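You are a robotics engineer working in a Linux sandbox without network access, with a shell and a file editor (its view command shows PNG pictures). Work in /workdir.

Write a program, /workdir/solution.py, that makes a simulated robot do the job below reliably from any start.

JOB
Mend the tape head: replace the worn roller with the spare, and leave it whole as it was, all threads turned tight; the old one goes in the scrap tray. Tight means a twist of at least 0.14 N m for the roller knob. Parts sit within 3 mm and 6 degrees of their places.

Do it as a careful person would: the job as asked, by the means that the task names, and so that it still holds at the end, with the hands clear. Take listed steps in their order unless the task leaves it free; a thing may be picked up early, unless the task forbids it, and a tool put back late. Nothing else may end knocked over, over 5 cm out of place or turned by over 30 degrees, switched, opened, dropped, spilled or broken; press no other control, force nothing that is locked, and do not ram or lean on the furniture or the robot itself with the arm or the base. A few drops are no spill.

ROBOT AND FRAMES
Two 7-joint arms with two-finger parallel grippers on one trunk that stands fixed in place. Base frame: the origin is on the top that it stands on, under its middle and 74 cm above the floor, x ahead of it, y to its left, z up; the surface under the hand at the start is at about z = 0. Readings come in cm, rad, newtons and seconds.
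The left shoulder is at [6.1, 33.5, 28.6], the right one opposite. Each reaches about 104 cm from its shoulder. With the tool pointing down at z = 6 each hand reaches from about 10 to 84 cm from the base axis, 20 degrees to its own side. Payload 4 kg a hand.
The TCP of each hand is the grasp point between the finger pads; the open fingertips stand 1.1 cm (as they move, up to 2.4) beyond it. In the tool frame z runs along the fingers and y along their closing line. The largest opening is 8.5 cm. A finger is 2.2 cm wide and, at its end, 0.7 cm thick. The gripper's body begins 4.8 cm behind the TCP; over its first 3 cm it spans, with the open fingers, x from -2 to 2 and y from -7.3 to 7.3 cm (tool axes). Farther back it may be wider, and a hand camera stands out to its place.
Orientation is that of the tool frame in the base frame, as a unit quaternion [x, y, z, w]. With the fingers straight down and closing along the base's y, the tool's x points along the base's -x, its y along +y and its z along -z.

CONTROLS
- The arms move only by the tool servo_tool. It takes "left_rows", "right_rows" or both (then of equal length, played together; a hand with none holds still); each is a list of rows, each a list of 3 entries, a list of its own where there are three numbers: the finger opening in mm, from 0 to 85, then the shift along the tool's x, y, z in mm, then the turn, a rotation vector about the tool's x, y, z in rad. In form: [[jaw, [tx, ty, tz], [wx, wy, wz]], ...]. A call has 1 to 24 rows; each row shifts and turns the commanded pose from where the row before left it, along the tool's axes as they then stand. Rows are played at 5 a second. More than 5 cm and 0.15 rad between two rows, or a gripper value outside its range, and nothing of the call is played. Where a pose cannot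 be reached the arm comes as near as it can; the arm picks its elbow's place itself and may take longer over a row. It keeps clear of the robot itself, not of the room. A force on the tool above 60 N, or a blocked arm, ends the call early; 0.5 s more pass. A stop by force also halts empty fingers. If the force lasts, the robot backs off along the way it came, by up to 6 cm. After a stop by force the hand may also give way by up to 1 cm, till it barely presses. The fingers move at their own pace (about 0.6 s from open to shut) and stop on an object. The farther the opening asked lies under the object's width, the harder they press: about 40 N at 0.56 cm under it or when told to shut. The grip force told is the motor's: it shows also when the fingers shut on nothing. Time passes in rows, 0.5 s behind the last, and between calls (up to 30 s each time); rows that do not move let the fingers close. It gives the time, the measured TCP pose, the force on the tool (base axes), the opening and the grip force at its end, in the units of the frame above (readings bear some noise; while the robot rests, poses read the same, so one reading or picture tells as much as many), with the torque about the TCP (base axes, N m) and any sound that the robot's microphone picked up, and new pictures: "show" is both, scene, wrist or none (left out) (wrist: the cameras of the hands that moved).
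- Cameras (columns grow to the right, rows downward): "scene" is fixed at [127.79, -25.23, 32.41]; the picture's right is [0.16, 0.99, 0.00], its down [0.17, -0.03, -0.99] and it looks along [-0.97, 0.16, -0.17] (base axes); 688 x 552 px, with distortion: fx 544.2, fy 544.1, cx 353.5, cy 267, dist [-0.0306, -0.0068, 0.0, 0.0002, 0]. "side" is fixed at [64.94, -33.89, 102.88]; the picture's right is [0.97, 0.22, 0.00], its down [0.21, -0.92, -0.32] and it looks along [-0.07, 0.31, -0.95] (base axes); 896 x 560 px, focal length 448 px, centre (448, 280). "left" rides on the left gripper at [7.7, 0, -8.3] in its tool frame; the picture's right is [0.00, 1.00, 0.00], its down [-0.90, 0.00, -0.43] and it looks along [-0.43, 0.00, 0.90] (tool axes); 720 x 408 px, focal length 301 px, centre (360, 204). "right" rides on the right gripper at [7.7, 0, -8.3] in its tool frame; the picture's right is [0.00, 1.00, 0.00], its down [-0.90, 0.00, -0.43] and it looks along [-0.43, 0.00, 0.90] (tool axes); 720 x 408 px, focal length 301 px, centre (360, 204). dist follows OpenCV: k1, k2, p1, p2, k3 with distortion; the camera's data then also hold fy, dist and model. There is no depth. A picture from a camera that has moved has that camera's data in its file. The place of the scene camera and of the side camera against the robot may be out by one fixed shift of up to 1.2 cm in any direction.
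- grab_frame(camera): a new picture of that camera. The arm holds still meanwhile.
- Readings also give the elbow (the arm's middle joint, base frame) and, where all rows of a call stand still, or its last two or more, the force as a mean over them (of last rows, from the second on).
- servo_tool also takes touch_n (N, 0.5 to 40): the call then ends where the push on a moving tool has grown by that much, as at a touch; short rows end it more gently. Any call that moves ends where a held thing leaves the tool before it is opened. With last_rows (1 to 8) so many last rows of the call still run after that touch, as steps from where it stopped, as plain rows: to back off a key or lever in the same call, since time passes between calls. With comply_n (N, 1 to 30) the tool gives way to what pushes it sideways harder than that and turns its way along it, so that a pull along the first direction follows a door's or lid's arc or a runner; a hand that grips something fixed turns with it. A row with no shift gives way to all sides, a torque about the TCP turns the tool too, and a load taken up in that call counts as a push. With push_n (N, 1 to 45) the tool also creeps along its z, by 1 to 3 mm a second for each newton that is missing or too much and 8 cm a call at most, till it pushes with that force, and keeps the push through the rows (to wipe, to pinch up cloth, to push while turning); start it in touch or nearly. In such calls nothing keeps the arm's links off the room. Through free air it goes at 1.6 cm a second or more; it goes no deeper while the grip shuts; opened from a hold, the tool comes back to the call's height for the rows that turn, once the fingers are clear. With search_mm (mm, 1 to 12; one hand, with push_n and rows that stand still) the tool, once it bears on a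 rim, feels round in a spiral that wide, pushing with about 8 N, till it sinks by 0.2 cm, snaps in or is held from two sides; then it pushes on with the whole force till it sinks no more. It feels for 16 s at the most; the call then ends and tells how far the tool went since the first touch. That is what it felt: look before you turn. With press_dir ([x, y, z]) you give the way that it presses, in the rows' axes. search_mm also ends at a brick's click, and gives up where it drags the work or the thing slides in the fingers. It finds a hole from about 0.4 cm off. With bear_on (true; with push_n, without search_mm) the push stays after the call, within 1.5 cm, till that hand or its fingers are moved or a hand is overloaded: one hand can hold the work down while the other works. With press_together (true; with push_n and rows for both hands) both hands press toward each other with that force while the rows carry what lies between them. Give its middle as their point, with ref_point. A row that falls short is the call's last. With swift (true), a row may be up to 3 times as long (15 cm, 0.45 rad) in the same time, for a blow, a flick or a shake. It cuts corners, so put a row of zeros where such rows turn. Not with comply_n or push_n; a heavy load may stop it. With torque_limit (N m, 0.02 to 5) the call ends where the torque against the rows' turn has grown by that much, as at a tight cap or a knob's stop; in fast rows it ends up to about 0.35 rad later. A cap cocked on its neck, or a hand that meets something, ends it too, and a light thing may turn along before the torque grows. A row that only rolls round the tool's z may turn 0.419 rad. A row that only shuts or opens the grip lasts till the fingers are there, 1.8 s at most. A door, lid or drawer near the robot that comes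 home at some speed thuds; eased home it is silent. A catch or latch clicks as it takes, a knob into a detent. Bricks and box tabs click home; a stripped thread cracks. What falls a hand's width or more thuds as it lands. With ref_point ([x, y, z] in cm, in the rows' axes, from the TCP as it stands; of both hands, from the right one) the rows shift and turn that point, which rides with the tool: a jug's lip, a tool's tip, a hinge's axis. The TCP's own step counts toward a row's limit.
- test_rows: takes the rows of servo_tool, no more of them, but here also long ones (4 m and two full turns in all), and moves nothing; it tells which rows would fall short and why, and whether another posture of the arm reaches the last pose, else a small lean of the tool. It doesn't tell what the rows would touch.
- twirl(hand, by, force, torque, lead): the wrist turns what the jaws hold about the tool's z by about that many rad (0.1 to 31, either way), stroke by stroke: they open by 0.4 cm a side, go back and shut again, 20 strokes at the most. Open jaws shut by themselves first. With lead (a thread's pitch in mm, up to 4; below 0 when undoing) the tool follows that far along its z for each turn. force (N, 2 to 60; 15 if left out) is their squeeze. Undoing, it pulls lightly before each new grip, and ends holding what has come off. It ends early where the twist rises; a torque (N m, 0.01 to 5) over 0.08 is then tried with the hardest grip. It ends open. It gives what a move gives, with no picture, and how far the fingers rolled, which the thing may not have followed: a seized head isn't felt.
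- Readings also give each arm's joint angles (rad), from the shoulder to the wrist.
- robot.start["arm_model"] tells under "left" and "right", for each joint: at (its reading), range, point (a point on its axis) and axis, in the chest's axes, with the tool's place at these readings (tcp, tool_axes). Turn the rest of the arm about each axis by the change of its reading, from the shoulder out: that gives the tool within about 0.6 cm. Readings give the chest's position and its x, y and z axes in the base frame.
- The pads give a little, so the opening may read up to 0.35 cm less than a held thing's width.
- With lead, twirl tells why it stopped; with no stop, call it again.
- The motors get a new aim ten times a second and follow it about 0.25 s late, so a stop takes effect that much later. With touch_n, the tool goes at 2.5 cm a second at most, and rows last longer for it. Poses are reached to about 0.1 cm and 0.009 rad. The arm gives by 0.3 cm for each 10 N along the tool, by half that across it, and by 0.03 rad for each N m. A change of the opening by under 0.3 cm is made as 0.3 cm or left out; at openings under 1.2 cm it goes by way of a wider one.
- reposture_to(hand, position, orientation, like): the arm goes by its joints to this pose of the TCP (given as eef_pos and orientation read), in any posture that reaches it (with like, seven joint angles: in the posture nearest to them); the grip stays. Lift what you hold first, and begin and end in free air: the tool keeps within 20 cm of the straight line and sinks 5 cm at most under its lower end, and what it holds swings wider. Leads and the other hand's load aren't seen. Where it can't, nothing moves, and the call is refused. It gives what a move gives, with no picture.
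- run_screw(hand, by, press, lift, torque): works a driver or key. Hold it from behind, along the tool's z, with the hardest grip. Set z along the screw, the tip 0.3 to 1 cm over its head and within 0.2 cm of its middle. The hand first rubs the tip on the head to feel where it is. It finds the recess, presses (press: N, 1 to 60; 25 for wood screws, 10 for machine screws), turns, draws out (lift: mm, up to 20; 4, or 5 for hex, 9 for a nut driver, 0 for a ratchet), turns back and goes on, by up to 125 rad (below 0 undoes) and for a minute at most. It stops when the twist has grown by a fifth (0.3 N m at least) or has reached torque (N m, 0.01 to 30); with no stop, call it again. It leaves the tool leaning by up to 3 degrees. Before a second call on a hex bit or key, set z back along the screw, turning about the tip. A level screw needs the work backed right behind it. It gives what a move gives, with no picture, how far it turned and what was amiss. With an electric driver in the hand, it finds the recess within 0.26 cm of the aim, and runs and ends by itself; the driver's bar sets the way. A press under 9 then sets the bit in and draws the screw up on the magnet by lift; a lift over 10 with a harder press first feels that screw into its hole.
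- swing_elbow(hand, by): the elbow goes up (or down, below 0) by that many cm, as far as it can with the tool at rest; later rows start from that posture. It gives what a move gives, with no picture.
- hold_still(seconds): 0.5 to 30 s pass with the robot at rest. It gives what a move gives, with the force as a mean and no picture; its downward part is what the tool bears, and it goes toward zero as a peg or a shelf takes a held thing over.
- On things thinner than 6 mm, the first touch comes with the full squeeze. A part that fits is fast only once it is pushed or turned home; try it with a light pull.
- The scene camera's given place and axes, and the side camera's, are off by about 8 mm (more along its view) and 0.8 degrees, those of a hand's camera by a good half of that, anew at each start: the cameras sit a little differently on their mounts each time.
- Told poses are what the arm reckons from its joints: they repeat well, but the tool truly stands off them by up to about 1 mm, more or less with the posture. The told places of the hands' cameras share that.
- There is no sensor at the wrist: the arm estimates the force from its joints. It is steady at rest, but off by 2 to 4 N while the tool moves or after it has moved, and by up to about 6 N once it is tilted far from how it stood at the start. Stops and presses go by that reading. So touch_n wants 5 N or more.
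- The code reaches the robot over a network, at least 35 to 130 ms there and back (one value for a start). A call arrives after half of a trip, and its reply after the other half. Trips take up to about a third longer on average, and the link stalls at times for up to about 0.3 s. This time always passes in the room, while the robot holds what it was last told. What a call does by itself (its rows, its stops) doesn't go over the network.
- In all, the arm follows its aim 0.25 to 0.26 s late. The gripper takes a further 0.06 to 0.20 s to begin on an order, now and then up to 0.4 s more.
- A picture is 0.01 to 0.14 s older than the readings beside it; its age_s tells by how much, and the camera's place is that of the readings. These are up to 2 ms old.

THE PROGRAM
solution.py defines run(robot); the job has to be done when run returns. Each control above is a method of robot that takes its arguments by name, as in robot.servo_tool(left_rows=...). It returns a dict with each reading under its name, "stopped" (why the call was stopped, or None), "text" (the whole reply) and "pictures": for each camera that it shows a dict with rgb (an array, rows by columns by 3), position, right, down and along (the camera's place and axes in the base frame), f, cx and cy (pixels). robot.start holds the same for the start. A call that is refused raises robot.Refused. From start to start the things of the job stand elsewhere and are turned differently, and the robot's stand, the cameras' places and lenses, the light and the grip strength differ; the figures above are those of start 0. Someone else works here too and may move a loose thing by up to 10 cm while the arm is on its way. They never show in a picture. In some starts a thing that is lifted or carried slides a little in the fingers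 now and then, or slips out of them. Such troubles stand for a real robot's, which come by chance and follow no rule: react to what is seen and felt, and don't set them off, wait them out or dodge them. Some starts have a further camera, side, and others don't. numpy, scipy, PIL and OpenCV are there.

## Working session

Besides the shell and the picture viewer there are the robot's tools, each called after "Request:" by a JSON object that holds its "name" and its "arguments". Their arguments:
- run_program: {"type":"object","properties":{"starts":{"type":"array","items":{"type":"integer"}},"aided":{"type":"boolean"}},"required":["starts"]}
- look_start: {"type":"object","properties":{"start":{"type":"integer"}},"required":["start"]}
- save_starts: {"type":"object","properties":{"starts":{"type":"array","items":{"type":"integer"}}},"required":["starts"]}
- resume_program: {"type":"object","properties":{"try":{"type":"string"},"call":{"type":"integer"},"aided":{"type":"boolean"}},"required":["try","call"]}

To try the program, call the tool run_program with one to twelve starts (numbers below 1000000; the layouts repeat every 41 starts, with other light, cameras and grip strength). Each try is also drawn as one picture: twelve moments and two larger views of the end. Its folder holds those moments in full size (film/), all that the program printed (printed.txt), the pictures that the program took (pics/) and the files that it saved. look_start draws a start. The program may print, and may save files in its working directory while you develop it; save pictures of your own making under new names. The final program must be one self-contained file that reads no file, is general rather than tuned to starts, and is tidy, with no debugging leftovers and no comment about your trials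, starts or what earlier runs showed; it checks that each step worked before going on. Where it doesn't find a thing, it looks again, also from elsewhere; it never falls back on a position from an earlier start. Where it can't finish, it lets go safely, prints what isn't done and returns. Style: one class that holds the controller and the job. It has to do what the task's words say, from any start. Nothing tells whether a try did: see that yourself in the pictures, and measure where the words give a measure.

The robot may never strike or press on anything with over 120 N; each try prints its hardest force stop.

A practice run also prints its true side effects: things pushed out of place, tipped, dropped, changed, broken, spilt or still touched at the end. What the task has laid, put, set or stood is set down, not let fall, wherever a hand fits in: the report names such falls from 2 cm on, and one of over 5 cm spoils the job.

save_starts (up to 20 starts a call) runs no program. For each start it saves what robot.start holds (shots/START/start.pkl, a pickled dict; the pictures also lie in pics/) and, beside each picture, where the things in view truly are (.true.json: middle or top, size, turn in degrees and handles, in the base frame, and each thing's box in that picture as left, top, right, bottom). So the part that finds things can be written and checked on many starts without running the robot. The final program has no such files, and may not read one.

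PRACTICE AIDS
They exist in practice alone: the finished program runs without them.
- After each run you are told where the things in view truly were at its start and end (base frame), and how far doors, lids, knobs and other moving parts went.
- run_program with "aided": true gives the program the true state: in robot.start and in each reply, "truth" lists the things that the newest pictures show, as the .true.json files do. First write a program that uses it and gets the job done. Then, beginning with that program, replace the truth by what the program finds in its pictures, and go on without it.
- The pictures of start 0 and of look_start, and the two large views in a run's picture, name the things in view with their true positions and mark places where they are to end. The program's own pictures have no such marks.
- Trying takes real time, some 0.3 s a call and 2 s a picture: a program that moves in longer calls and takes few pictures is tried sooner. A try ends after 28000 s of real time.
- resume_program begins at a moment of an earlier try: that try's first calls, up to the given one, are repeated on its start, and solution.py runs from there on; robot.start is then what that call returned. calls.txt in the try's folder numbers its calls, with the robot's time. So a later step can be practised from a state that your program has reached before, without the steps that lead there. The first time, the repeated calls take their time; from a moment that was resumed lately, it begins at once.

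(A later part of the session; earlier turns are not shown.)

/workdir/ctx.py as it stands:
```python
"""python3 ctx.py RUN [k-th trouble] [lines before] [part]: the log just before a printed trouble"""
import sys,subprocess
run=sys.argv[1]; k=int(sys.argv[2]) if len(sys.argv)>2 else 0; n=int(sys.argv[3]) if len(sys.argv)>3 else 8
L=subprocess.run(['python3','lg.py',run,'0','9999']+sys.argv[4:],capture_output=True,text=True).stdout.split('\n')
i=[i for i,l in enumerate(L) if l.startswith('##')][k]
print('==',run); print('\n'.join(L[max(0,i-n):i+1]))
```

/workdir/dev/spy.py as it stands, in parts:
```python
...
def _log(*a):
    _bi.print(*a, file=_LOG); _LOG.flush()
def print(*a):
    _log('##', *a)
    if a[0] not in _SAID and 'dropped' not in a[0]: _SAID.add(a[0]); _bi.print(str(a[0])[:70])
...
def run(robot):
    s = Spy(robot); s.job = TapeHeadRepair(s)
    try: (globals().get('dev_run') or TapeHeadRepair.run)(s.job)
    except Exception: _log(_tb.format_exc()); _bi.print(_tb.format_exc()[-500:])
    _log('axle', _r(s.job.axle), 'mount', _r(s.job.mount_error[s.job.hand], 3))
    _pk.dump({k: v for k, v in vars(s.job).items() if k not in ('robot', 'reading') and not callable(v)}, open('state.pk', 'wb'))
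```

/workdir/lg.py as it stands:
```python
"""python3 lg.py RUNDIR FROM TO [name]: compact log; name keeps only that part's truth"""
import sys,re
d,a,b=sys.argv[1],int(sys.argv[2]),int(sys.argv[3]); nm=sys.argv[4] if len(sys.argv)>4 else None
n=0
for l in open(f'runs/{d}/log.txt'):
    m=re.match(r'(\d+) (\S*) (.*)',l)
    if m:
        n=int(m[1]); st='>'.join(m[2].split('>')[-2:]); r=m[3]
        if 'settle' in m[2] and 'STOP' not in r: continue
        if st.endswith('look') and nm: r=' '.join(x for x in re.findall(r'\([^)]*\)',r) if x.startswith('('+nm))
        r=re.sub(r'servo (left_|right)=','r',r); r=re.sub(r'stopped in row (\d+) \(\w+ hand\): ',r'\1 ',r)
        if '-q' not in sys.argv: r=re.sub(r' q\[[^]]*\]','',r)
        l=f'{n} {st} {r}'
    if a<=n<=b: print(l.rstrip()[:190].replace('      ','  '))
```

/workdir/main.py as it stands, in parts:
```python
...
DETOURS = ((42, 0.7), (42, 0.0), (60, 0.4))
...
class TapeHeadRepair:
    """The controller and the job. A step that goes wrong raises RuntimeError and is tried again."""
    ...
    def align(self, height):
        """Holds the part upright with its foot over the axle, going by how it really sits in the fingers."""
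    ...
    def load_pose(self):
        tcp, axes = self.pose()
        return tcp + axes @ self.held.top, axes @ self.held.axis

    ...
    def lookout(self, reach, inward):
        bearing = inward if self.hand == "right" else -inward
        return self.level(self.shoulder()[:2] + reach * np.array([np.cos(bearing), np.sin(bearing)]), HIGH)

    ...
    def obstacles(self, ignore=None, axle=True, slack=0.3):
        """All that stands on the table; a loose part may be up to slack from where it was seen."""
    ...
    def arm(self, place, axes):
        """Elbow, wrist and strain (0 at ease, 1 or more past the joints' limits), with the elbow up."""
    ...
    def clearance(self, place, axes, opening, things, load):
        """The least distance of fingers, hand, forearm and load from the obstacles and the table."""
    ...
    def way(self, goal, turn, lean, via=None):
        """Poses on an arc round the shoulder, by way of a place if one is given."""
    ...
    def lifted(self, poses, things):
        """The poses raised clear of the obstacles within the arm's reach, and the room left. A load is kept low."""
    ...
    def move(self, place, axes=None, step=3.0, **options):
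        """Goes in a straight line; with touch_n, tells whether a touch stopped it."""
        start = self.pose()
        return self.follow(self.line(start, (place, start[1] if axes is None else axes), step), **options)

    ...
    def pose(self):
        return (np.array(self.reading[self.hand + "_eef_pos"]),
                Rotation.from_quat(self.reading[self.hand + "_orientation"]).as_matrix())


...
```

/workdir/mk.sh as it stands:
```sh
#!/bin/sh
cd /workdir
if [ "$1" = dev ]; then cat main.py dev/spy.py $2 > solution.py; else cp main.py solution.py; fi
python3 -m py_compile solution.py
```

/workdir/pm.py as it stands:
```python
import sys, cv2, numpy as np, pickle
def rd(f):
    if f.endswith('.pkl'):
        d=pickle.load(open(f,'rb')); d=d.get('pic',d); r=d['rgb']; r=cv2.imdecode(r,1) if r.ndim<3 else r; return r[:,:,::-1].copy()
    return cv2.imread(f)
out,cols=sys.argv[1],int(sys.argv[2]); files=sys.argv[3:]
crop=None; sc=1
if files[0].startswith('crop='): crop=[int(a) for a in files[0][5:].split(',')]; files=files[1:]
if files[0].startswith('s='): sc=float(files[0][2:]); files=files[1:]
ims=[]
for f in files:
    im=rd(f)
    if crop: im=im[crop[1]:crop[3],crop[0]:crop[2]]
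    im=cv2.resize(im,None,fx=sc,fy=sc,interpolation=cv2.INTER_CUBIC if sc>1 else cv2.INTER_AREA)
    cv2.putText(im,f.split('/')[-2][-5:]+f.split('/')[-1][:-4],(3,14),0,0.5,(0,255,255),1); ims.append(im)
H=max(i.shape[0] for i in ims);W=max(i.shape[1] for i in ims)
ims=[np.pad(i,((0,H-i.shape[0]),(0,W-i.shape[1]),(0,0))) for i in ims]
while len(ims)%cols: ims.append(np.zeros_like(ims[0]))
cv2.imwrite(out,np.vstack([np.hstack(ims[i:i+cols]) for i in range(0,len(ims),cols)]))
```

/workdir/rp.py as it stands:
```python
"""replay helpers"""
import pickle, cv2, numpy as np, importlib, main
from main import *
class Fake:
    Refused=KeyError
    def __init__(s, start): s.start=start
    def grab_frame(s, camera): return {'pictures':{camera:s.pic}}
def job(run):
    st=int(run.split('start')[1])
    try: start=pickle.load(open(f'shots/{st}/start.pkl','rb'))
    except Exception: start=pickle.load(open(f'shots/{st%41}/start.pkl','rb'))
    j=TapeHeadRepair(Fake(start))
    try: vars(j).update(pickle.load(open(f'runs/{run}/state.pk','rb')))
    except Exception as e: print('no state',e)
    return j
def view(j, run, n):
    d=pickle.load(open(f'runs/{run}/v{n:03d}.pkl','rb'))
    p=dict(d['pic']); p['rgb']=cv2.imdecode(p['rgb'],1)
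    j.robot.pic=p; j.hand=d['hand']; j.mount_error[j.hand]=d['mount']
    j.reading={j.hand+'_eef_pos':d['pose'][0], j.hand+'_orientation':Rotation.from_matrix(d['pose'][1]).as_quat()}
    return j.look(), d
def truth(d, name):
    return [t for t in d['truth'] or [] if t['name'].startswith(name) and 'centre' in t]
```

```bash
cd /workdir && cat > t11.py <<'E'
from rp import *
j=job('025_start137'); v,d=view(j,'025_start137',125)
j.reading['right_joint angles']=[0,0,-.1,0,.1,1.1,0]; j.jaw=56; j.held=None; j.places['spare']=np.array([68.7,5.8,2.5])
th=j.obstacles(slack=10)
for via in (None,*(j.lookout(*d) for d in DETOURS)):
    poses,room=j.lifted(j.way(np.array([68.71,5.83,9.54]),-.6,.2,via),th)
    print(round(room,2),[round(p[0][2]) for p in poses],round(max(j.arm(*p)[2] for p in poses),2))
E
python3 t11.py
cat > dev/tilt.py <<'E'
# practice harness: tilts the spare about its foot after align()
def dev_run(j):
    rng = np.random.default_rng(int(abs(j.reading['left_eef_pos'][0]*1000 + j.reading['right_eef_pos'][1]*77777)))
    todo = {'spare': [rng.choice([-.06, -.045, .045, .06])], 'knob': []}; align = j.align
    def sab(height):
        align(height)
        if todo[j.held.name]:
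            a = todo[j.held.name].pop(0); tcp, axes = j.pose(); top, axis = j.load_pose(); foot = top - 5*axis
            _log('## TILT', a)
            R = Rotation.from_rotvec(a*axes[:, 1]).as_matrix()
            j.move(foot + R @ (tcp - foot), R @ axes)
    j.align = sab
    j.run()
E
cat >> dev/spy.py <<'E'
_lifted = TapeHeadRepair.lifted
def w(self, poses, things):
    p, room = _lifted(self, poses, things)
    if room < 0.8: _log('      way room', round(room, 2), 'ends', [round(self.clearance(*q, self.jaw, things, True), 2) for q in (p[0], p[-1])], 'top', round(max(q[0][2] for q in p)), len(p))
    return p, room
TapeHeadRepair.lifted = w
E
./mk.sh dev dev/tilt.py
```

```text
0.55 [14, 14, 13, 12, 12, 11, 10] 0
0.55 [14, 14, 14, 14, 14, 14, 14, 14, 14, 14, 14, 14, 14, 14, 14, 13, 13, 13, 12, 13, 14, 14, 14, 14, 13, 13] 0
0.55 [14, 14, 14, 14, 14, 14, 14, 14, 14, 14, 14, 14, 14, 14, 14, 14, 14, 14, 14, 14, 13, 13, 13, 13, 12, 12, 12, 12, 12, 13, 13, 13, 12, 12, 12, 12] 0
0.55 [14, 14, 14, 14, 14, 14, 14, 14, 13, 14, 14, 14, 13, 13, 11] 0
```

Request:
{"name": "run_program", "arguments": {"starts": [137,55,178,112,194,154,155,156,157,159,160,176], "aided": true}}

```text
start 137: the program ran to its end; ended at 660 s after 220 calls; force stops 0; side effects: none; picture: runs/026_start137/film.png
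truly, at the start (base frame, cm): spare middle [68.6, 6.1, 2.5], turned -130.0 degrees; wiping roller middle [68.5, -9.0, 4.3], turned 0.0 degrees; roller knob middle [51.5, -9.0, 7.8], turned 0.0 degrees; roller knob middle [68.5, -9.0, 7.8], turned 0.0 degrees; worn roller middle [51.5, -9.0, 4.3], turned 0.0 degrees; scrap tray top [26.5, -6.1, 0.4], turned 24.0 degrees; tape head leaflet middle [59.4, 25.5, 13.3], turned -12.0 degrees; scrap tray middle [26.5, -6.1, 1.5], turned 24.0 degrees
truly, at the end (base frame, cm): spare middle [51.5, -9.1, 4.3], turned -101.0 degrees; wiping roller middle [68.5, -9.0, 4.3], turned 0.0 degrees; roller knob middle [51.5, -9.0, 7.8], turned -52.0 degrees; roller knob middle [68.5, -9.0, 7.8], turned 0.0 degrees; worn roller middle [26.0, -7.0, 2.9], turned 36.0 degrees; scrap tray top [26.5, -6.1, 0.4], turned 24.0 degrees
The knob held a twist of 0.36 N m.
The tape head is mended.

start 55: the program ran to its end; ended at 677 s after 249 calls; force stops 0; side effects: none; picture: runs/026_start55/film.png
truly, at the start (base frame, cm): spare middle [68.6, 6.1, 2.5], turned -130.0 degrees; wiping roller middle [68.5, -9.0, 4.3], turned 0.0 degrees; roller knob middle [51.5, -9.0, 7.8], turned 0.0 degrees; roller knob middle [68.5, -9.0, 7.8], turned 0.0 degrees; worn roller middle [51.5, -9.0, 4.3], turned 0.0 degrees; scrap tray top [26.5, -6.1, 0.4], turned 24.0 degrees; tape head leaflet middle [59.4, 25.5, 13.3], turned -12.0 degrees; scrap tray middle [26.5, -6.1, 1.5], turned 24.0 degrees
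truly, at the end (base frame, cm): spare middle [51.5, -9.0, 4.3], turned -137.0 degrees; wiping roller middle [68.5, -9.0, 4.3], turned 0.0 degrees; roller knob middle [51.5, -9.0, 7.8], turned -52.0 degrees; roller knob middle [68.5, -9.0, 7.8], turned 0.0 degrees; worn roller middle [25.9, -7.2, 2.9], turned 37.0 degrees; scrap tray top [26.5, -6.1, 0.4], turned 24.0 degrees
The knob held a twist of 0.36 N m.
The tape head is mended.

start 178: the program ran to its end; ended at 538 s after 253 calls; force stops 0; side effects: none; picture: runs/026_start178/film.png
truly, at the start (base frame, cm): spare middle [68.6, 6.1, 2.5], turned -130.0 degrees; wiping roller middle [68.5, -9.0, 4.3], turned 0.0 degrees; roller knob middle [51.5, -9.0, 7.8], turned 0.0 degrees; roller knob middle [68.5, -9.0, 7.8], turned 0.0 degrees; worn roller middle [51.5, -9.0, 4.3], turned 0.0 degrees; scrap tray top [26.5, -6.1, 0.4], turned 24.0 degrees; tape head leaflet middle [59.4, 25.5, 13.3], turned -12.0 degrees; scrap tray middle [26.5, -6.1, 1.5], turned 24.0 degrees
truly, at the end (base frame, cm): spare middle [68.6, 6.1, 2.5], turned -130.0 degrees; wiping roller middle [68.5, -9.0, 4.3], turned 0.0 degrees; roller knob middle [56.8, -22.1, 0.9], turned -154.0 degrees; roller knob middle [68.5, -9.0, 7.8], turned 0.0 degrees; worn roller middle [16.9, 10.1, 2.5], turned 52.0 degrees; scrap tray top [26.5, -6.0, 0.4], turned 24.0 degrees
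scrap_worn_roller: something is under the worn roller
Not done: put the worn roller in the tray; fit the spare; screw the kn
set_aside: something is under the worn roller

start 112: the program ran to its end; ended at 653 s after 216 calls; force stops 0; side effects: none; picture: runs/026_start112/film.png
truly, at the start (base frame, cm): spare middle [73.9, 6.0, 2.5], turned 30.0 degrees; wiping roller middle [68.5, -9.0, 4.3], turned 0.0 degrees; roller knob middle [51.5, -9.0, 7.8], turned 0.0 degrees; roller knob middle [68.5, -9.0, 7.8], turned 0.0 degrees; worn roller middle [51.5, -9.0, 4.3], turned 0.0 degrees; scrap tray top [27.4, 2.3, 0.4], turned 35.0 degrees; tape head leaflet middle [63.9, 28.4, 13.3], turned -9.0 degrees; scrap tray middle [27.4, 2.3, 1.5], turned 35.0 degrees
truly, at the end (base frame, cm): spare middle [51.5, -9.0, 4.3], turned 36.0 degrees; wiping roller middle [68.5, -9.0, 4.3], turned 0.0 degrees; roller knob middle [51.5, -9.0, 7.8], turned -79.0 degrees; roller knob middle [68.5, -9.0, 7.8], turned 0.0 degrees; worn roller middle [27.1, 2.0, 2.9], turned 51.0 degrees; scrap tray top [27.4, 2.3, 0.4], turned 35.0 degrees
The knob held a twist of 0.45 N m.
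The tape head is mended.

start 194: the program ran to its end; ended at 686 s after 251 calls; force stops 0; side effects: none; picture: runs/026_start194/film.png
truly, at the start (base frame, cm): spare middle [73.9, 6.0, 2.5], turned 30.0 degrees; wiping roller middle [68.5, -9.0, 4.3], turned 0.0 degrees; roller knob middle [51.5, -9.0, 7.8], turned 0.0 degrees; roller knob middle [68.5, -9.0, 7.8], turned 0.0 degrees; worn roller middle [51.5, -9.0, 4.3], turned 0.0 degrees; scrap tray top [27.4, 2.3, 0.4], turned 35.0 degrees; tape head leaflet middle [63.9, 28.4, 13.3], turned -9.0 degrees; scrap tray middle [27.4, 2.3, 1.5], turned 35.0 degrees
truly, at the end (base frame, cm): spare middle [51.6, -9.0, 4.3], turned 28.0 degrees; wiping roller middle [68.5, -9.0, 4.3], turned 0.0 degrees; roller knob middle [51.5, -9.0, 7.8], turned -52.0 degrees; roller knob middle [68.5, -9.0, 7.8], turned 0.0 degrees; worn roller middle [27.0, 2.0, 2.9], turned 48.0 degrees; scrap tray top [27.4, 2.3, 0.4], turned 35.0 degrees
The knob held a twist of 0.41 N m.
The tape head is mended.

start 154: the program ran to its end; ended at 633 s after 211 calls; force stops 0; side effects: none; picture: runs/026_start154/film.png
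truly, at the start (base frame, cm): spare middle [78.7, -8.3, 2.5], turned 115.0 degrees; wiping roller middle [68.5, -9.0, 4.3], turned 0.0 degrees; roller knob middle [51.5, -9.0, 7.8], turned 0.0 degrees; roller knob middle [68.5, -9.0, 7.8], turned 0.0 degrees; worn roller middle [51.5, -9.0, 4.3], turned 0.0 degrees; scrap tray top [31.5, -3.1, 0.4], turned 3.0 degrees; tape head leaflet middle [53.8, 19.8, 13.3], turned 9.0 degrees; scrap tray middle [31.5, -3.1, 1.5], turned 3.0 degrees
truly, at the end (base frame, cm): spare middle [51.5, -9.1, 4.3], turned 125.0 degrees; wiping roller middle [68.5, -9.0, 4.3], turned 0.0 degrees; roller knob middle [51.5, -9.0, 7.8], turned -52.0 degrees; roller knob middle [68.5, -9.0, 7.8], turned 0.0 degrees; worn roller middle [31.0, -4.0, 2.9], turned 21.0 degrees; scrap tray top [31.5, -3.1, 0.4], turned 3.0 degrees
The knob held a twist of 0.36 N m.
The tape head is mended.

start 155: the program ran to its end; ended at 665 s after 273 calls; force stops 0; side effects: none; picture: runs/026_start155/film.png
truly, at the start (base frame, cm): spare middle [76.2, -5.8, 2.5], turned 72.0 degrees; wiping roller middle [63.5, -9.0, 4.3], turned 0.0 degrees; roller knob middle [46.5, -9.0, 7.8], turned 0.0 degrees; roller knob middle [63.5, -9.0, 7.8], turned 0.0 degrees; worn roller middle [46.5, -9.0, 4.3], turned 0.0 degrees; scrap tray top [33.5, -11.2, 0.4], turned 33.0 degrees; scrap tray middle [33.5, -11.2, 1.5], turned 33.0 degrees; tape head leaflet middle [64.8, 20.8, 13.3], turned -15.0 degrees
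truly, at the end (base frame, cm): spare middle [46.5, -9.0, 4.3], turned 77.0 degrees; wiping roller middle [63.5, -9.0, 4.3], turned 0.0 degrees; roller knob middle [46.5, -9.0, 7.8], turned -48.0 degrees; roller knob middle [63.5, -9.0, 7.8], turned 0.0 degrees; worn roller middle [33.3, -12.1, 2.9], turned -33.0 degrees; scrap tray top [33.5, -11.2, 0.4], turned 33.0 degrees
fit_spare: the spare does not go on the axle
The knob held a twist of 0.36 N m.
The tape head is mended.

start 156: the program ran to its end; ended at 687 s after 275 calls; force stops 0; side effects: none; picture: runs/026_start156/film.png
truly, at the start (base frame, cm): spare middle [9.1, -22.3, 2.5], turned -91.0 degrees; wiping roller middle [21.0, -8.5, 4.3], turned -90.0 degrees; roller knob middle [21.0, 8.5, 7.8], turned -90.0 degrees; roller knob middle [21.0, -8.5, 7.8], turned -90.0 degrees; worn roller middle [21.0, 8.5, 4.3], turned -90.0 degrees; scrap tray top [27.5, 31.5, 0.4], turned -104.0 degrees; tape head leaflet middle [56.2, 11.1, 13.3], turned -106.0 degrees; scrap tray middle [27.5, 31.5, 1.5], turned -104.0 degrees
truly, at the end (base frame, cm): spare middle [21.0, 8.5, 4.3], turned -101.0 degrees; wiping roller middle [21.0, -8.5, 4.3], turned -90.0 degrees; roller knob middle [21.0, 8.5, 7.8], turned -134.0 degrees; roller knob middle [21.0, -8.5, 7.8], turned -90.0 degrees; worn roller middle [26.9, 31.0, 2.9], turned -129.0 degrees; scrap tray top [27.5, 31.5, 0.4], turned -104.0 degrees
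The knob held a twist of 0.41 N m.
The tape head is mended.

start 157: the program ran to its end; ended at 712 s after 264 calls; force stops 0; side effects: none; picture: runs/026_start157/film.png
truly, at the start (base frame, cm): spare middle [86.4, -3.5, 2.5], turned 115.0 degrees; wiping roller middle [68.5, -9.0, 4.3], turned 0.0 degrees; roller knob middle [51.5, -9.0, 7.8], turned 0.0 degrees; roller knob middle [68.5, -9.0, 7.8], turned 0.0 degrees; worn roller middle [51.5, -9.0, 4.3], turned 0.0 degrees; scrap tray top [36.6, -6.2, 0.4], turned 33.0 degrees; tape head leaflet middle [60.5, 28.6, 13.3], turned 8.0 degrees; scrap tray middle [36.6, -6.2, 1.5], turned 33.0 degrees
truly, at the end (base frame, cm): spare middle [51.5, -9.0, 4.3], turned 133.0 degrees; wiping roller middle [68.5, -9.0, 4.3], turned 0.0 degrees; roller knob middle [51.5, -9.0, 7.8], turned -53.0 degrees; roller knob middle [68.5, -9.0, 7.8], turned 0.0 degrees; worn roller middle [35.9, -7.0, 2.9], turned 41.0 degrees; scrap tray top [36.6, -6.2, 0.4], turned 33.0 degrees
The knob held a twist of 0.39 N m.
The tape head is mended.

start 159: the program ran to its end; ended at 720 s after 307 calls; force stops 0; side effects: none; picture: runs/026_start159/film.png
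truly, at the start (base frame, cm): spare middle [9.7, -15.8, 2.5], turned -144.0 degrees; wiping roller middle [21.0, -8.5, 4.3], turned -90.0 degrees; roller knob middle [21.0, 8.5, 7.8], turned -90.0 degrees; roller knob middle [21.0, -8.5, 7.8], turned -90.0 degrees; worn roller middle [21.0, 8.5, 4.3], turned -90.0 degrees; scrap tray top [20.5, 27.6, 0.4], turned -86.0 degrees; tape head leaflet middle [53.8, 13.0, 13.3], turned -106.0 degrees; scrap tray middle [20.5, 27.6, 1.5], turned -86.0 degrees
truly, at the end (base frame, cm): spare middle [21.0, 8.5, 4.3], turned -134.0 degrees; wiping roller middle [21.0, -8.5, 4.3], turned -90.0 degrees; roller knob middle [21.0, 8.5, 7.8], turned -138.0 degrees; roller knob middle [21.0, -8.5, 7.8], turned -90.0 degrees; worn roller middle [21.1, 26.9, 2.9], turned -114.0 degrees; scrap tray top [20.5, 27.6, 0.4], turned -86.0 degrees
The knob held a twist of 0.40 N m.
The tape head is mended.

start 160: the program ran to its end; ended at 655 s after 225 calls; force stops 0; side effects: none; picture: runs/026_start160/film.png
truly, at the start (base frame, cm): spare middle [55.5, -21.0, 2.5], turned -7.0 degrees; wiping roller middle [68.5, -14.0, 4.3], turned 0.0 degrees; roller knob middle [51.5, -14.0, 7.8], turned 0.0 degrees; roller knob middle [68.5, -14.0, 7.8], turned 0.0 degrees; worn roller middle [51.5, -14.0, 4.3], turned 0.0 degrees; scrap tray top [36.3, -2.2, 0.4], turned 19.0 degrees; scrap tray middle [36.3, -2.2, 1.5], turned 19.0 degrees; tape head leaflet middle [71.8, 21.4, 13.3], turned -2.0 degrees
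truly, at the end (base frame, cm): spare middle [51.4, -14.0, 4.3], turned 25.0 degrees; wiping roller middle [68.5, -14.0, 4.3], turned 0.0 degrees; roller knob middle [51.5, -14.0, 7.8], turned 124.0 degrees; roller knob middle [68.5, -14.0, 7.8], turned 0.0 degrees; worn roller middle [36.0, -3.2, 2.9], turned 12.0 degrees; scrap tray top [36.3, -2.2, 0.4], turned 19.0 degrees
The knob held a twist of 0.43 N m.
The tape head is mended.

start 176: the program ran to its end; ended at 681 s after 271 calls; force stops 0; side effects: none; picture: runs/026_start176/film.png
truly, at the start (base frame, cm): spare middle [96.6, -4.4, 2.5], turned -31.0 degrees; wiping roller middle [68.5, -9.0, 4.3], turned 0.0 degrees; roller knob middle [51.5, -9.0, 7.8], turned 0.0 degrees; roller knob middle [68.5, -9.0, 7.8], turned 0.0 degrees; worn roller middle [51.5, -9.0, 4.3], turned 0.0 degrees; scrap tray top [36.6, -3.1, 0.4], turned -36.0 degrees; scrap tray middle [36.6, -3.1, 1.5], turned -36.0 degrees; tape head leaflet middle [58.9, 24.6, 13.3], turned -15.0 degrees
truly, at the end (base frame, cm): spare middle [51.5, -9.0, 4.3], turned -18.0 degrees; wiping roller middle [68.5, -9.0, 4.3], turned 0.0 degrees; roller knob middle [51.5, -9.0, 7.8], turned -52.0 degrees; roller knob middle [68.5, -9.0, 7.8], turned 0.0 degrees; worn roller middle [36.1, -2.9, 2.9], turned 22.0 degrees; scrap tray top [36.6, -3.1, 0.4], turned -36.0 degrees
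fit_spare: the part is no longer in the fingers
The knob held a twist of 0.36 N m.
The tape head is mended.
```

```bash
cd /workdir && python3 ctx.py 026_start178 0 22 worn | cut -c1-170; python3 ctx.py 026_start178 1 14 worn | cut -c1-170; python3 lg.py 026_start178 205 253 worn | cut -c1-150 | tail -32; grep -h "way room" runs/026*/log.txt | sort | uniq -c | sort -k4 -n | head -20
```

```text
== 026_start178
  find_end {top: [56.68,-22.12,1.61],axis: [0.0,0.0,1.0]}
  stance {place: [27.0,-6.0,18.0],turn: 0.0,lean: 0.0,opening: 85.0,room: 12.91,score: 1.2}
90 hover>travel r17 t336 p[26.91,-6.0,18.07] F[-0.6,-1.6,0.3] Tz0.13 g8.48/0.1
91 locate_tray>look (worn r,[51.5,-9.0,4.3],0,0.0)
  find_tray {centre: [26.0,-7.0,0.0]}
  stance {place: [26.0,-7.0,5.3],turn: 0.4,lean: 0.0,opening: 85.0,room: 1.27,score: 1.17}
  stance {place: [51.44,-9.06,5.3],turn: 0.0,lean: 0.0,opening: 56.0,room: 1.44,score: 1.2}
92 reach>set_jaw r2 t337 p[26.95,-6.0,18.06] F[-0.7,-1.7,0.4] Tz0.12 g5.6/0.0
94 reach>travel r13 t340 p[51.37,-9.14,10.2] F[-1.0,-1.0,0.9] Tz0.14 g5.6/0.1
95 reach>move r10 touch=8 t343 p[51.46,-9.12,5.28] F[-1.1,-1.2,1.8] Tz0.18 g5.6/0.0
96 squeeze>set_jaw r2 t344 p[51.48,-9.07,5.28] F[-0.9,-1.3,1.1] Tz0.12 g4.0/34.3
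97 pull_worn_roller>move r6 touch=12 t346 p[51.44,-9.07,6.82] F[-1.0,-1.0,-1.0] Tz0.0 g4.0/34.1
98 pull_worn_roller>move r9 t349 p[51.48,-9.06,13.29] F[-1.2,-1.9,-1.5] Tz0.02 g3.95/33.6
  stance {place: [26.0,-7.0,3.5],turn: 0.2,lean: -0.0,opening: 56.0,room: 1.28,score: 1.18}
100 carry_to>travel r13 t352 p[26.0,-7.08,7.95] F[-1.6,-1.6,-0.2] Tz0.05 g3.95/33.9
101 scrap_worn_roller>look (worn r,[26.0,-7.0,4.0],1,40.0)
  find_tray {centre: [26.0,-6.0,0.0]}
102 measure_load>look (worn r,[26.0,-7.0,4.0],1,40.0)
  find_end {top: [25.97,-7.14,6.39],axis: [0.02,0.0,1.0]}
103 lower_to>move r24 touch=6 t354 p[25.98,-7.08,6.89] F[-1.0,-1.6,1.6] Tz0.05 g3.95/33.8 STOP 8 the force on the tool changed by as muc
104 measure_load>look (worn r,[26.0,-7.0,2.9],1,40.0)
  find_end {top: [25.93,-7.17,5.34],axis: [0.01,0.0,1.0]}
## scrap_worn_roller: something is under the worn roller
== 026_start178
106 back_off>move r15 touch=15 t360 p[25.96,-7.08,13.97] F[-1.1,-1.0,-0.6] Tz0.06 g3.95/34.1
  stance {place: [26.0,-7.0,18.0],turn: 0.0,lean: 0.0,opening: 32.0,room: 10.32,score: 1.2}
108 hover>travel r6 t362 p[26.03,-6.99,18.04] F[-1.0,-0.1,-1.8] Tz0.06 g3.95/33.8
109 locate_tray>look (worn r,[26.0,-6.9,14.0],1,28.0)
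  find_tray {centre: [26.0,-6.0,0.0]}
  stance {place: [26.0,-6.0,3.5],turn: 0.2,lean: -0.0,opening: 56.0,room: 1.31,score: 1.18}
111 carry_to>travel r10 t365 p[26.0,-5.97,7.89] F[-1.7,-1.5,-0.4] Tz0.02 g3.95/33.7
112 scrap_worn_roller>look (worn r,[26.0,-5.9,3.9],1,41.0)
  find_tray {centre: [26.0,-7.0,0.0]}
113 measure_load>look (worn r,[26.0,-5.9,3.9],1,41.0)
  find_end {top: [25.96,-6.05,6.32],axis: [0.01,0.0,1.0]}
114 lower_to>move r24 touch=6 t367 p[26.01,-5.92,6.88] F[-0.9,-1.5,1.5] Tz0.1 g3.95/34.0 STOP 7 the force on the tool changed by as muc
115 measure_load>look (worn r,[26.0,-5.9,2.9],1,41.0)
  find_end {top: [25.95,-6.0,5.34],axis: [0.01,0.0,1.0]}
## scrap_worn_roller: something is under the worn roller
230 measure_load>look (worn r,[17.1,10.1,2.5],1,52.0)
  find_end {top: [17.03,9.97,4.94],axis: [0.02,0.0,1.0]}
## set_aside: something is under the worn roller
231 withdraw>back_off hold_ secon=1.0 t504 p[17.07,10.07,6.5] F[-2.2,-1.9,0.3] Tz0.05 g3.95/33.8
232 back_off>move r16 touch=15 t508 p[17.03,10.04,14.04] F[-0.9,-1.0,-1.3] Tz-0.05 g3.95/34.3
  stance {place: [17.0,10.0,2.5],turn: 0.0,lean: -0.0,opening: 56.0,room: 1.4,score: 1.2}
234 carry_to>travel r8 t510 p[16.98,10.01,7.97] F[-0.2,-1.0,0.5] Tz0.09 g3.95/34.2
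235 measure_load>look (worn r,[17.0,10.1,4.0],1,52.0)
  find_end {top: [16.92,9.92,6.42],axis: [0.02,0.0,1.0]}
236 lower_to>move r24 touch=6 t513 p[17.02,9.96,6.52] F[-1.7,-1.7,1.9] Tz0.1 g3.95/33.7 STOP 10 the force on the tool changed by as mu
237 measure_load>look (worn r,[17.0,10.0,2.5],1,52.0)
  find_end {top: [16.97,9.91,4.94],axis: [0.02,0.01,1.0]}
## set_aside: something is under the worn roller
238 withdraw>back_off hold_ secon=1.0 t514 p[17.01,9.97,6.52] F[-1.4,-1.9,1.7] Tz0.09 g3.95/34.1
239 back_off>move r15 touch=15 t518 p[17.01,9.96,14.01] F[-1.7,-2.0,-2.3] Tz0.13 g3.95/33.6
  stance {place: [17.0,10.0,2.5],turn: 0.0,lean: -0.0,opening: 56.0,room: 1.4,score: 1.2}
241 carry_to>travel r8 t520 p[16.99,10.07,7.99] F[-2.0,-0.7,-0.7] Tz0.09 g3.95/33.6
242 measure_load>look (worn r,[17.0,10.1,4.0],1,52.0)
  find_end {top: [16.95,10.02,6.46],axis: [0.02,0.0,1.0]}
243 lower_to>move r24 touch=6 t523 p[16.97,10.05,6.52] F[-1.7,-1.5,1.9] Tz0.05 g3.95/33.7 STOP 10 the force on the tool changed by as mu
244 measure_load>look (worn r,[17.0,10.1,2.5],1,52.0)
  find_end {top: [16.93,9.98,4.96],axis: [0.02,0.0,1.0]}
## set_aside: something is under the worn roller
245 lower_to>move r24 touch=6 t525 p[16.96,10.05,6.52] F[-1.8,-1.2,2.0] Tz0.08 g3.95/33.8 STOP 3 the force on the tool changed by as muc
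246 release>set_jaw r2 t526 p[16.95,10.05,6.51] F[-1.8,-1.2,1.4] Tz0.07 g4.37/0.0
247 release>set_jaw r2 t527 p[16.95,10.05,6.51] F[-1.8,-1.0,1.4] Tz0.06 g5.57/0.0
248 release>move r5 t529 p[16.95,10.03,12.5] F[-0.2,-1.1,-0.8] Tz0.07 g5.57/0.1
249 withdraw>back_off hold_ secon=1.0 t530 p[16.94,10.04,12.47] F[-0.1,-0.9,-0.7] Tz0.08 g5.57/0.0
250 back_off>set_jaw r2 t532 p[16.94,10.04,12.47] F[-0.1,-0.8,-0.7] Tz0.08 g6.97/0.1
251 back_off>move r4 touch=15 t533 p[16.95,10.04,14.01] F[-0.6,-0.9,-1.5] Tz-0.02 g6.97/0.0
253 withdraw>travel r24 t538 p[47.17,-32.99,41.75] F[-0.4,0.2,0.3] Tz0.07 g6.97/0.1
axle [51.44, -9.06, 0.0] mount [0.028, -0.033, 0.154, -0.003, 0.005, -0.003]
      1       way room -0.9 ends [np.float64(1.06), np.float64(1.71)] top 18 12
      1       way room -0.9 ends [np.float64(4.32), np.float64(1.02)] top 18 8
      1       way room -0.3 ends [np.float64(0.55), np.float64(1.21)] top 18 11
      1       way room 0.41 ends [np.float64(6.57), np.float64(2.36)] top 14 20
      1       way room 0.52 ends [np.float64(0.52), np.float64(1.76)] top 16 14
      1       way room 0.52 ends [np.float64(0.52), np.float64(1.76)] top 16 29
      1       way room 0.52 ends [np.float64(0.52), np.float64(1.76)] top 17 10
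      1       way room 0.52 ends [np.float64(0.52), np.float64(1.76)] top 17 19
      1       way room 0.52 ends [np.float64(3.35), np.float64(0.52)] top 14 15
      1       way room 0.52 ends [np.float64(3.35), np.float64(0.52)] top 14 26
      1       way room 0.52 ends [np.float64(3.35), np.float64(0.52)] top 14 36
      1       way room 0.52 ends [np.float64(3.35), np.float64(0.52)] top 14 7
      1       way room 0.55 ends [np.float64(0.55), np.float64(1.21)] top 31 33
      1       way room 0.55 ends [np.float64(0.55), np.float64(1.21)] top 32 43
      1       way room 0.55 ends [np.float64(0.55), np.float64(1.21)] top 32 61
      1       way room 0.79 ends [np.float64(4.65), np.float64(2.61)] top 14 16
```

```bash
cd /workdir && python3 ctx.py 026_start155 1 24 spare | cut -c1-170; for s in 137 55 112 194 154 156 157 159 160 176; do echo $s $(grep -h TILT runs/026_start$s/log.txt) $(grep -c "fit_spare>ease" runs/026_start$s/log.txt) $(grep "fit_spare>lower_to" runs/026_start$s/log.txt | sed 's/.*p\[[^,]*,[^,]*,\([0-9.]*\)\].*/\1/'); done
```

```text
== 026_start155
  stance {place: [46.37,-9.07,5.3],turn: 0.0,lean: 0.3,opening: 56.0,room: 1.5,score: 1.2}
140 fit_spare>travel r14 t374 p[46.23,-8.9,15.24] F[0.8,-1.0,-0.7] Tz0.17 g3.9/31.1
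141 measure_load>look (spare,[46.3,-8.9,13.8],0,80.0)
  find_end {top: [46.19,-9.0,16.41],axis: [0.0,0.0,1.0]}
142 align>move r7 touch=8 t376 p[46.38,-9.06,12.08] F[0.3,0.3,-0.8] Tz0.1 g3.9/31.3
143 measure_load>look (spare,[46.4,-9.1,10.7],0,80.0)
  find_end {top: [46.35,-9.13,13.28],axis: [0.0,-0.0,1.0]}
144 align>move r1 touch=8 t377 p[46.4,-8.91,12.06] F[0.3,-0.1,-1.2] Tz0.04 g3.9/31.2
145 measure_load>look (spare,[46.5,-8.9,10.7],0,80.0)
  find_end {top: [46.36,-9.0,13.29],axis: [0.0,0.0,1.0]}
146 align>move r1 touch=8 t378 p[46.4,-9.02,12.15] F[-0.1,0.8,-1.3] Tz-0.01 g3.9/31.5
147 measure_load>look (spare,[46.5,-9.0,10.8],0,80.0)
  find_end {top: [46.35,-9.11,13.34],axis: [0.0,-0.0,1.0]}
## TILT -0.06
148 fit_spare>move r1 t379 p[46.67,-8.91,12.15] F[0.2,0.5,-1.4] Tz-0.02 g3.9/31.4
149 lower_to>move r24 touch=6 t384 p[46.59,-8.92,8.32] F[1.1,0.3,-1.0] Tz0.11 g3.9/31.3 STOP 21 the force on the tool changed by as mu
150 ease>set_jaw r2 t385 p[46.61,-8.94,8.38] F[1.7,0.1,1.1] Tz0.07 g3.9/1.2
151 squeeze>set_jaw r2 t386 p[46.61,-8.94,8.39] F[1.3,0.3,1.1] Tz0.06 g3.9/31.6
152 lower_to>move r16 touch=12 compl=4 t388 p[46.59,-8.94,8.38] F[0.6,0.7,1.5] Tz0.06 g3.9/31.2 STOP 5 the force on the tool changed by as muc
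153 ease>set_jaw r2 t389 p[46.6,-8.94,8.37] F[1.4,0.5,0.9] Tz0.04 g3.9/2.2
154 squeeze>set_jaw r2 t390 p[46.6,-8.94,8.38] F[1.4,0.5,1.4] Tz0.06 g3.9/31.4
155 lower_to>move r16 touch=12 compl=4 t392 p[46.58,-8.93,8.38] F[0.9,0.7,1.8] Tz0.02 g3.9/32.0 STOP 5 the force on the tool changed by as muc
156 measure_load>look (spare,[46.5,-9.0,4.3],0,78.0)
  find_end None
## fit_spare: the spare does not go on the axle
137 ## TILT -0.06 1 8.21 5.38
55 ## TILT -0.06 2 8.15 8.19 8.19
112 ## TILT 0.045 0 7.43 5.36
194 ## TILT -0.06 1 7.65 5.22
154 ## TILT 0.045 1 7.06 6.91 5.42
156 ## TILT -0.045 2 7.88 5.79 5.37
157 ## TILT 0.06 2 10.13 7.94 7.94 7.94
159 ## TILT 0.045 0 7.14 5.32
160 ## TILT -0.06 2 8.07 7.46 5.38
176 ## TILT 0.06 1 9.13 9.16
```

```bash
cd /workdir && for s in 55 157 176; do n=$(grep -n TILT runs/026_start$s/log.txt | cut -d: -f1); k=$(sed -n "$((n+1))p" runs/026_start$s/log.txt | cut -d' ' -f1); echo == $s; python3 lg.py 026_start$s $((k-1)) $((k+12)) spare | cut -c1-130; done; python3 pm.py o.png 3 crop=180,60,540,408 runs/026_start155/v147.pkl runs/026_start155/v156.pkl runs/026_start178/v102.pkl
```

```text
== 55
158 align>move r1 touch=8 t408 p[51.59,-9.02,11.83] F[-1.4,-3.3,-1.8] Tz0.11 g3.92/29.6
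## TILT -0.06
159 fit_spare>move r1 t409 p[51.76,-8.85,11.88] F[-0.1,-2.3,-0.9] Tz0.11 g3.92/28.5
160 lower_to>move r24 touch=6 t414 p[51.7,-8.88,8.15] F[-0.3,-1.1,-2.0] Tz0.12 g3.92/28.8 STOP 21 the force on the tool changed by
161 ease>set_jaw r2 t415 p[51.73,-8.85,8.21] F[-0.9,-0.8,0.0] Tz0.03 g3.88/0.9
162 squeeze>set_jaw r2 t416 p[51.74,-8.89,8.2] F[-0.8,-1.4,-0.5] Tz0.01 g3.85/26.5
163 lower_to>move r16 touch=12 compl=4 t418 p[51.73,-8.87,8.19] F[-0.8,-1.4,-0.5] Tz0.02 g3.85/26.4 STOP 5 the force on the tool c
164 ease>set_jaw r2 t419 p[51.74,-8.85,8.18] F[-1.0,-1.1,-0.5] Tz0.02 g3.85/1.8
165 squeeze>set_jaw r2 t421 p[51.74,-8.85,8.19] F[-0.9,-1.3,-0.4] Tz0.01 g3.85/22.7
166 lower_to>move r16 touch=12 compl=4 t422 p[51.7,-8.86,8.19] F[-1.2,-1.6,-0.4] Tz0.01 g3.85/23.2 STOP 5 the force on the tool ch
167 measure_load>look (spare,[51.5,-9.0,4.3],0,-137.0)
  find_end {top: [51.63,-8.97,6.85],axis: [-0.0,0.0,1.0]}
168 release>set_jaw r2 t424 p[51.73,-8.84,8.18] F[-0.8,-1.3,-0.4] Tz0.0 g4.4/0.0
169 release>set_jaw r2 t425 p[51.73,-8.84,8.18] F[-0.8,-1.3,-0.4] Tz0.0 g5.6/0.1
170 release>move r5 t426 p[51.73,-8.9,14.23] F[-0.9,-1.8,-1.5] Tz0.05 g5.6/0.0
171 inspect>set_jaw r2 t428 p[51.73,-8.89,14.2] F[-0.9,-1.8,-1.5] Tz0.06 g8.53/0.0
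  stance {place: [49.77,-5.44,14.0],turn: 0.0,lean: 0.0,opening: 85.0,room: 3.3,score: 1.2}
== 157
168 measure_load>look (spare,[51.6,-8.9,10.8],0,127.0)
  find_end {top: [51.61,-9.0,13.23],axis: [-0.0,-0.0,1.0]}
## TILT 0.06
169 fit_spare>move r1 t431 p[51.53,-8.99,11.9] F[1.4,0.4,-1.0] Tz0.04 g3.95/27.9
170 lower_to>move r24 touch=6 t434 p[51.46,-9.07,10.13] F[0.5,0.4,-0.3] Tz0.06 g3.95/27.7 STOP 11 the force on the tool changed by
171 fit_spare>feel_in r3 push_=5 searc=5 t439 p[51.48,-9.09,7.95] F[2.5,1.4,-1.5] Tz0.09 g3.88/26.9 STOP 3 it sank and bears again
172 lower_to>move r15 touch=6 t440 p[51.48,-9.09,7.94] F[1.4,0.9,0.7] Tz0.08 g3.88/26.8 STOP 4 the force on the tool changed by as
173 ease>set_jaw r2 t442 p[51.5,-9.1,7.93] F[0.8,0.6,1.0] Tz0.08 g3.88/0.9
174 squeeze>set_jaw r2 t443 p[51.5,-9.1,7.94] F[1.0,0.8,1.0] Tz0.09 g3.88/27.6
175 lower_to>move r15 touch=12 compl=4 t444 p[51.46,-9.12,7.94] F[0.4,0.3,1.1] Tz0.15 g3.88/28.0 STOP 5 the force on the tool chan
176 ease>set_jaw r2 t446 p[51.5,-9.11,7.93] F[1.0,0.6,0.8] Tz0.14 g3.88/2.0
177 squeeze>set_jaw r2 t447 p[51.5,-9.1,7.94] F[0.9,0.4,0.9] Tz0.15 g3.88/28.2
178 lower_to>move r15 touch=12 compl=4 t449 p[51.47,-9.12,7.94] F[-0.2,-0.4,1.3] Tz0.13 g3.88/28.8 STOP 5 the force on the tool ch
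179 measure_load>look (spare,[51.5,-9.0,4.3],0,133.0)
  find_end {top: [51.6,-9.03,6.79],axis: [0.01,0.0,1.0]}
180 release>set_jaw r2 t450 p[51.49,-9.11,7.94] F[0.4,-0.2,0.7] Tz0.13 g4.4/0.1
181 release>set_jaw r2 t452 p[51.49,-9.11,7.94] F[0.7,-0.2,0.9] Tz0.13 g5.6/0.0
== 176
192 measure_load>look (spare,[51.5,-9.0,10.7],0,-17.0)
  find_end {top: [51.4,-8.92,13.24],axis: [-0.0,0.0,1.0]}
## TILT 0.06
193 fit_spare>move r1 t434 p[51.17,-9.23,12.77] F[0.1,-0.4,0.3] Tz-0.04 g3.84/20.7
194 lower_to>move r24 touch=6 t439 p[51.16,-9.17,9.13] F[0.8,-0.4,-1.4] Tz0.15 g3.84/21.0 STOP 21 the force on the tool changed by
195 ease>set_jaw r2 t440 p[51.19,-9.15,9.27] F[-0.8,-0.8,0.3] Tz0.08 g3.8/0.1
196 squeeze>set_jaw r2 t442 p[51.19,-9.14,9.27] F[-0.7,-0.8,0.3] Tz0.08 g3.2/0.1
197 lower_to>move r17 touch=12 compl=4 t443 p[51.2,-9.16,9.16] F[-1.1,-1.3,2.1] Tz0.12 g3.2/0.0 STOP 5 the force on the tool chang
## fit_spare: the part is no longer in the fingers
198 back_off hold_ secon=1.0 t444 p[51.22,-9.14,9.17] F[-0.6,-1.0,1.4] Tz0.12 g3.2/0.2
199 back_off>set_jaw r2 t446 p[51.22,-9.14,9.16] F[-0.3,-0.9,0.8] Tz0.12 g4.6/0.0
200 back_off>move r10 touch=15 t448 p[51.21,-9.13,13.96] F[0.6,0.7,-0.6] Tz0.0 g4.6/0.0
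201 inspect>set_jaw r2 t450 p[51.21,-9.13,13.95] F[0.6,0.7,-0.6] Tz-0.01 g8.52/0.1
  stance {place: [49.33,-5.62,14.0],turn: 0.0,lean: 0.0,opening: 85.0,room: 3.3,score: 1.2}
203 hover>travel r4 t451 p[49.3,-5.6,14.02] F[-0.2,-1.9,-0.3] Tz0.0 g8.52/0.0
204 inspect>look (spare,[51.5,-9.0,4.3],0,-18.0)
  stance {place: [53.07,-12.7,14.0],turn: 0.0,lean: 0.0,opening: 85.0,room: 3.3,score: 1.2}
```

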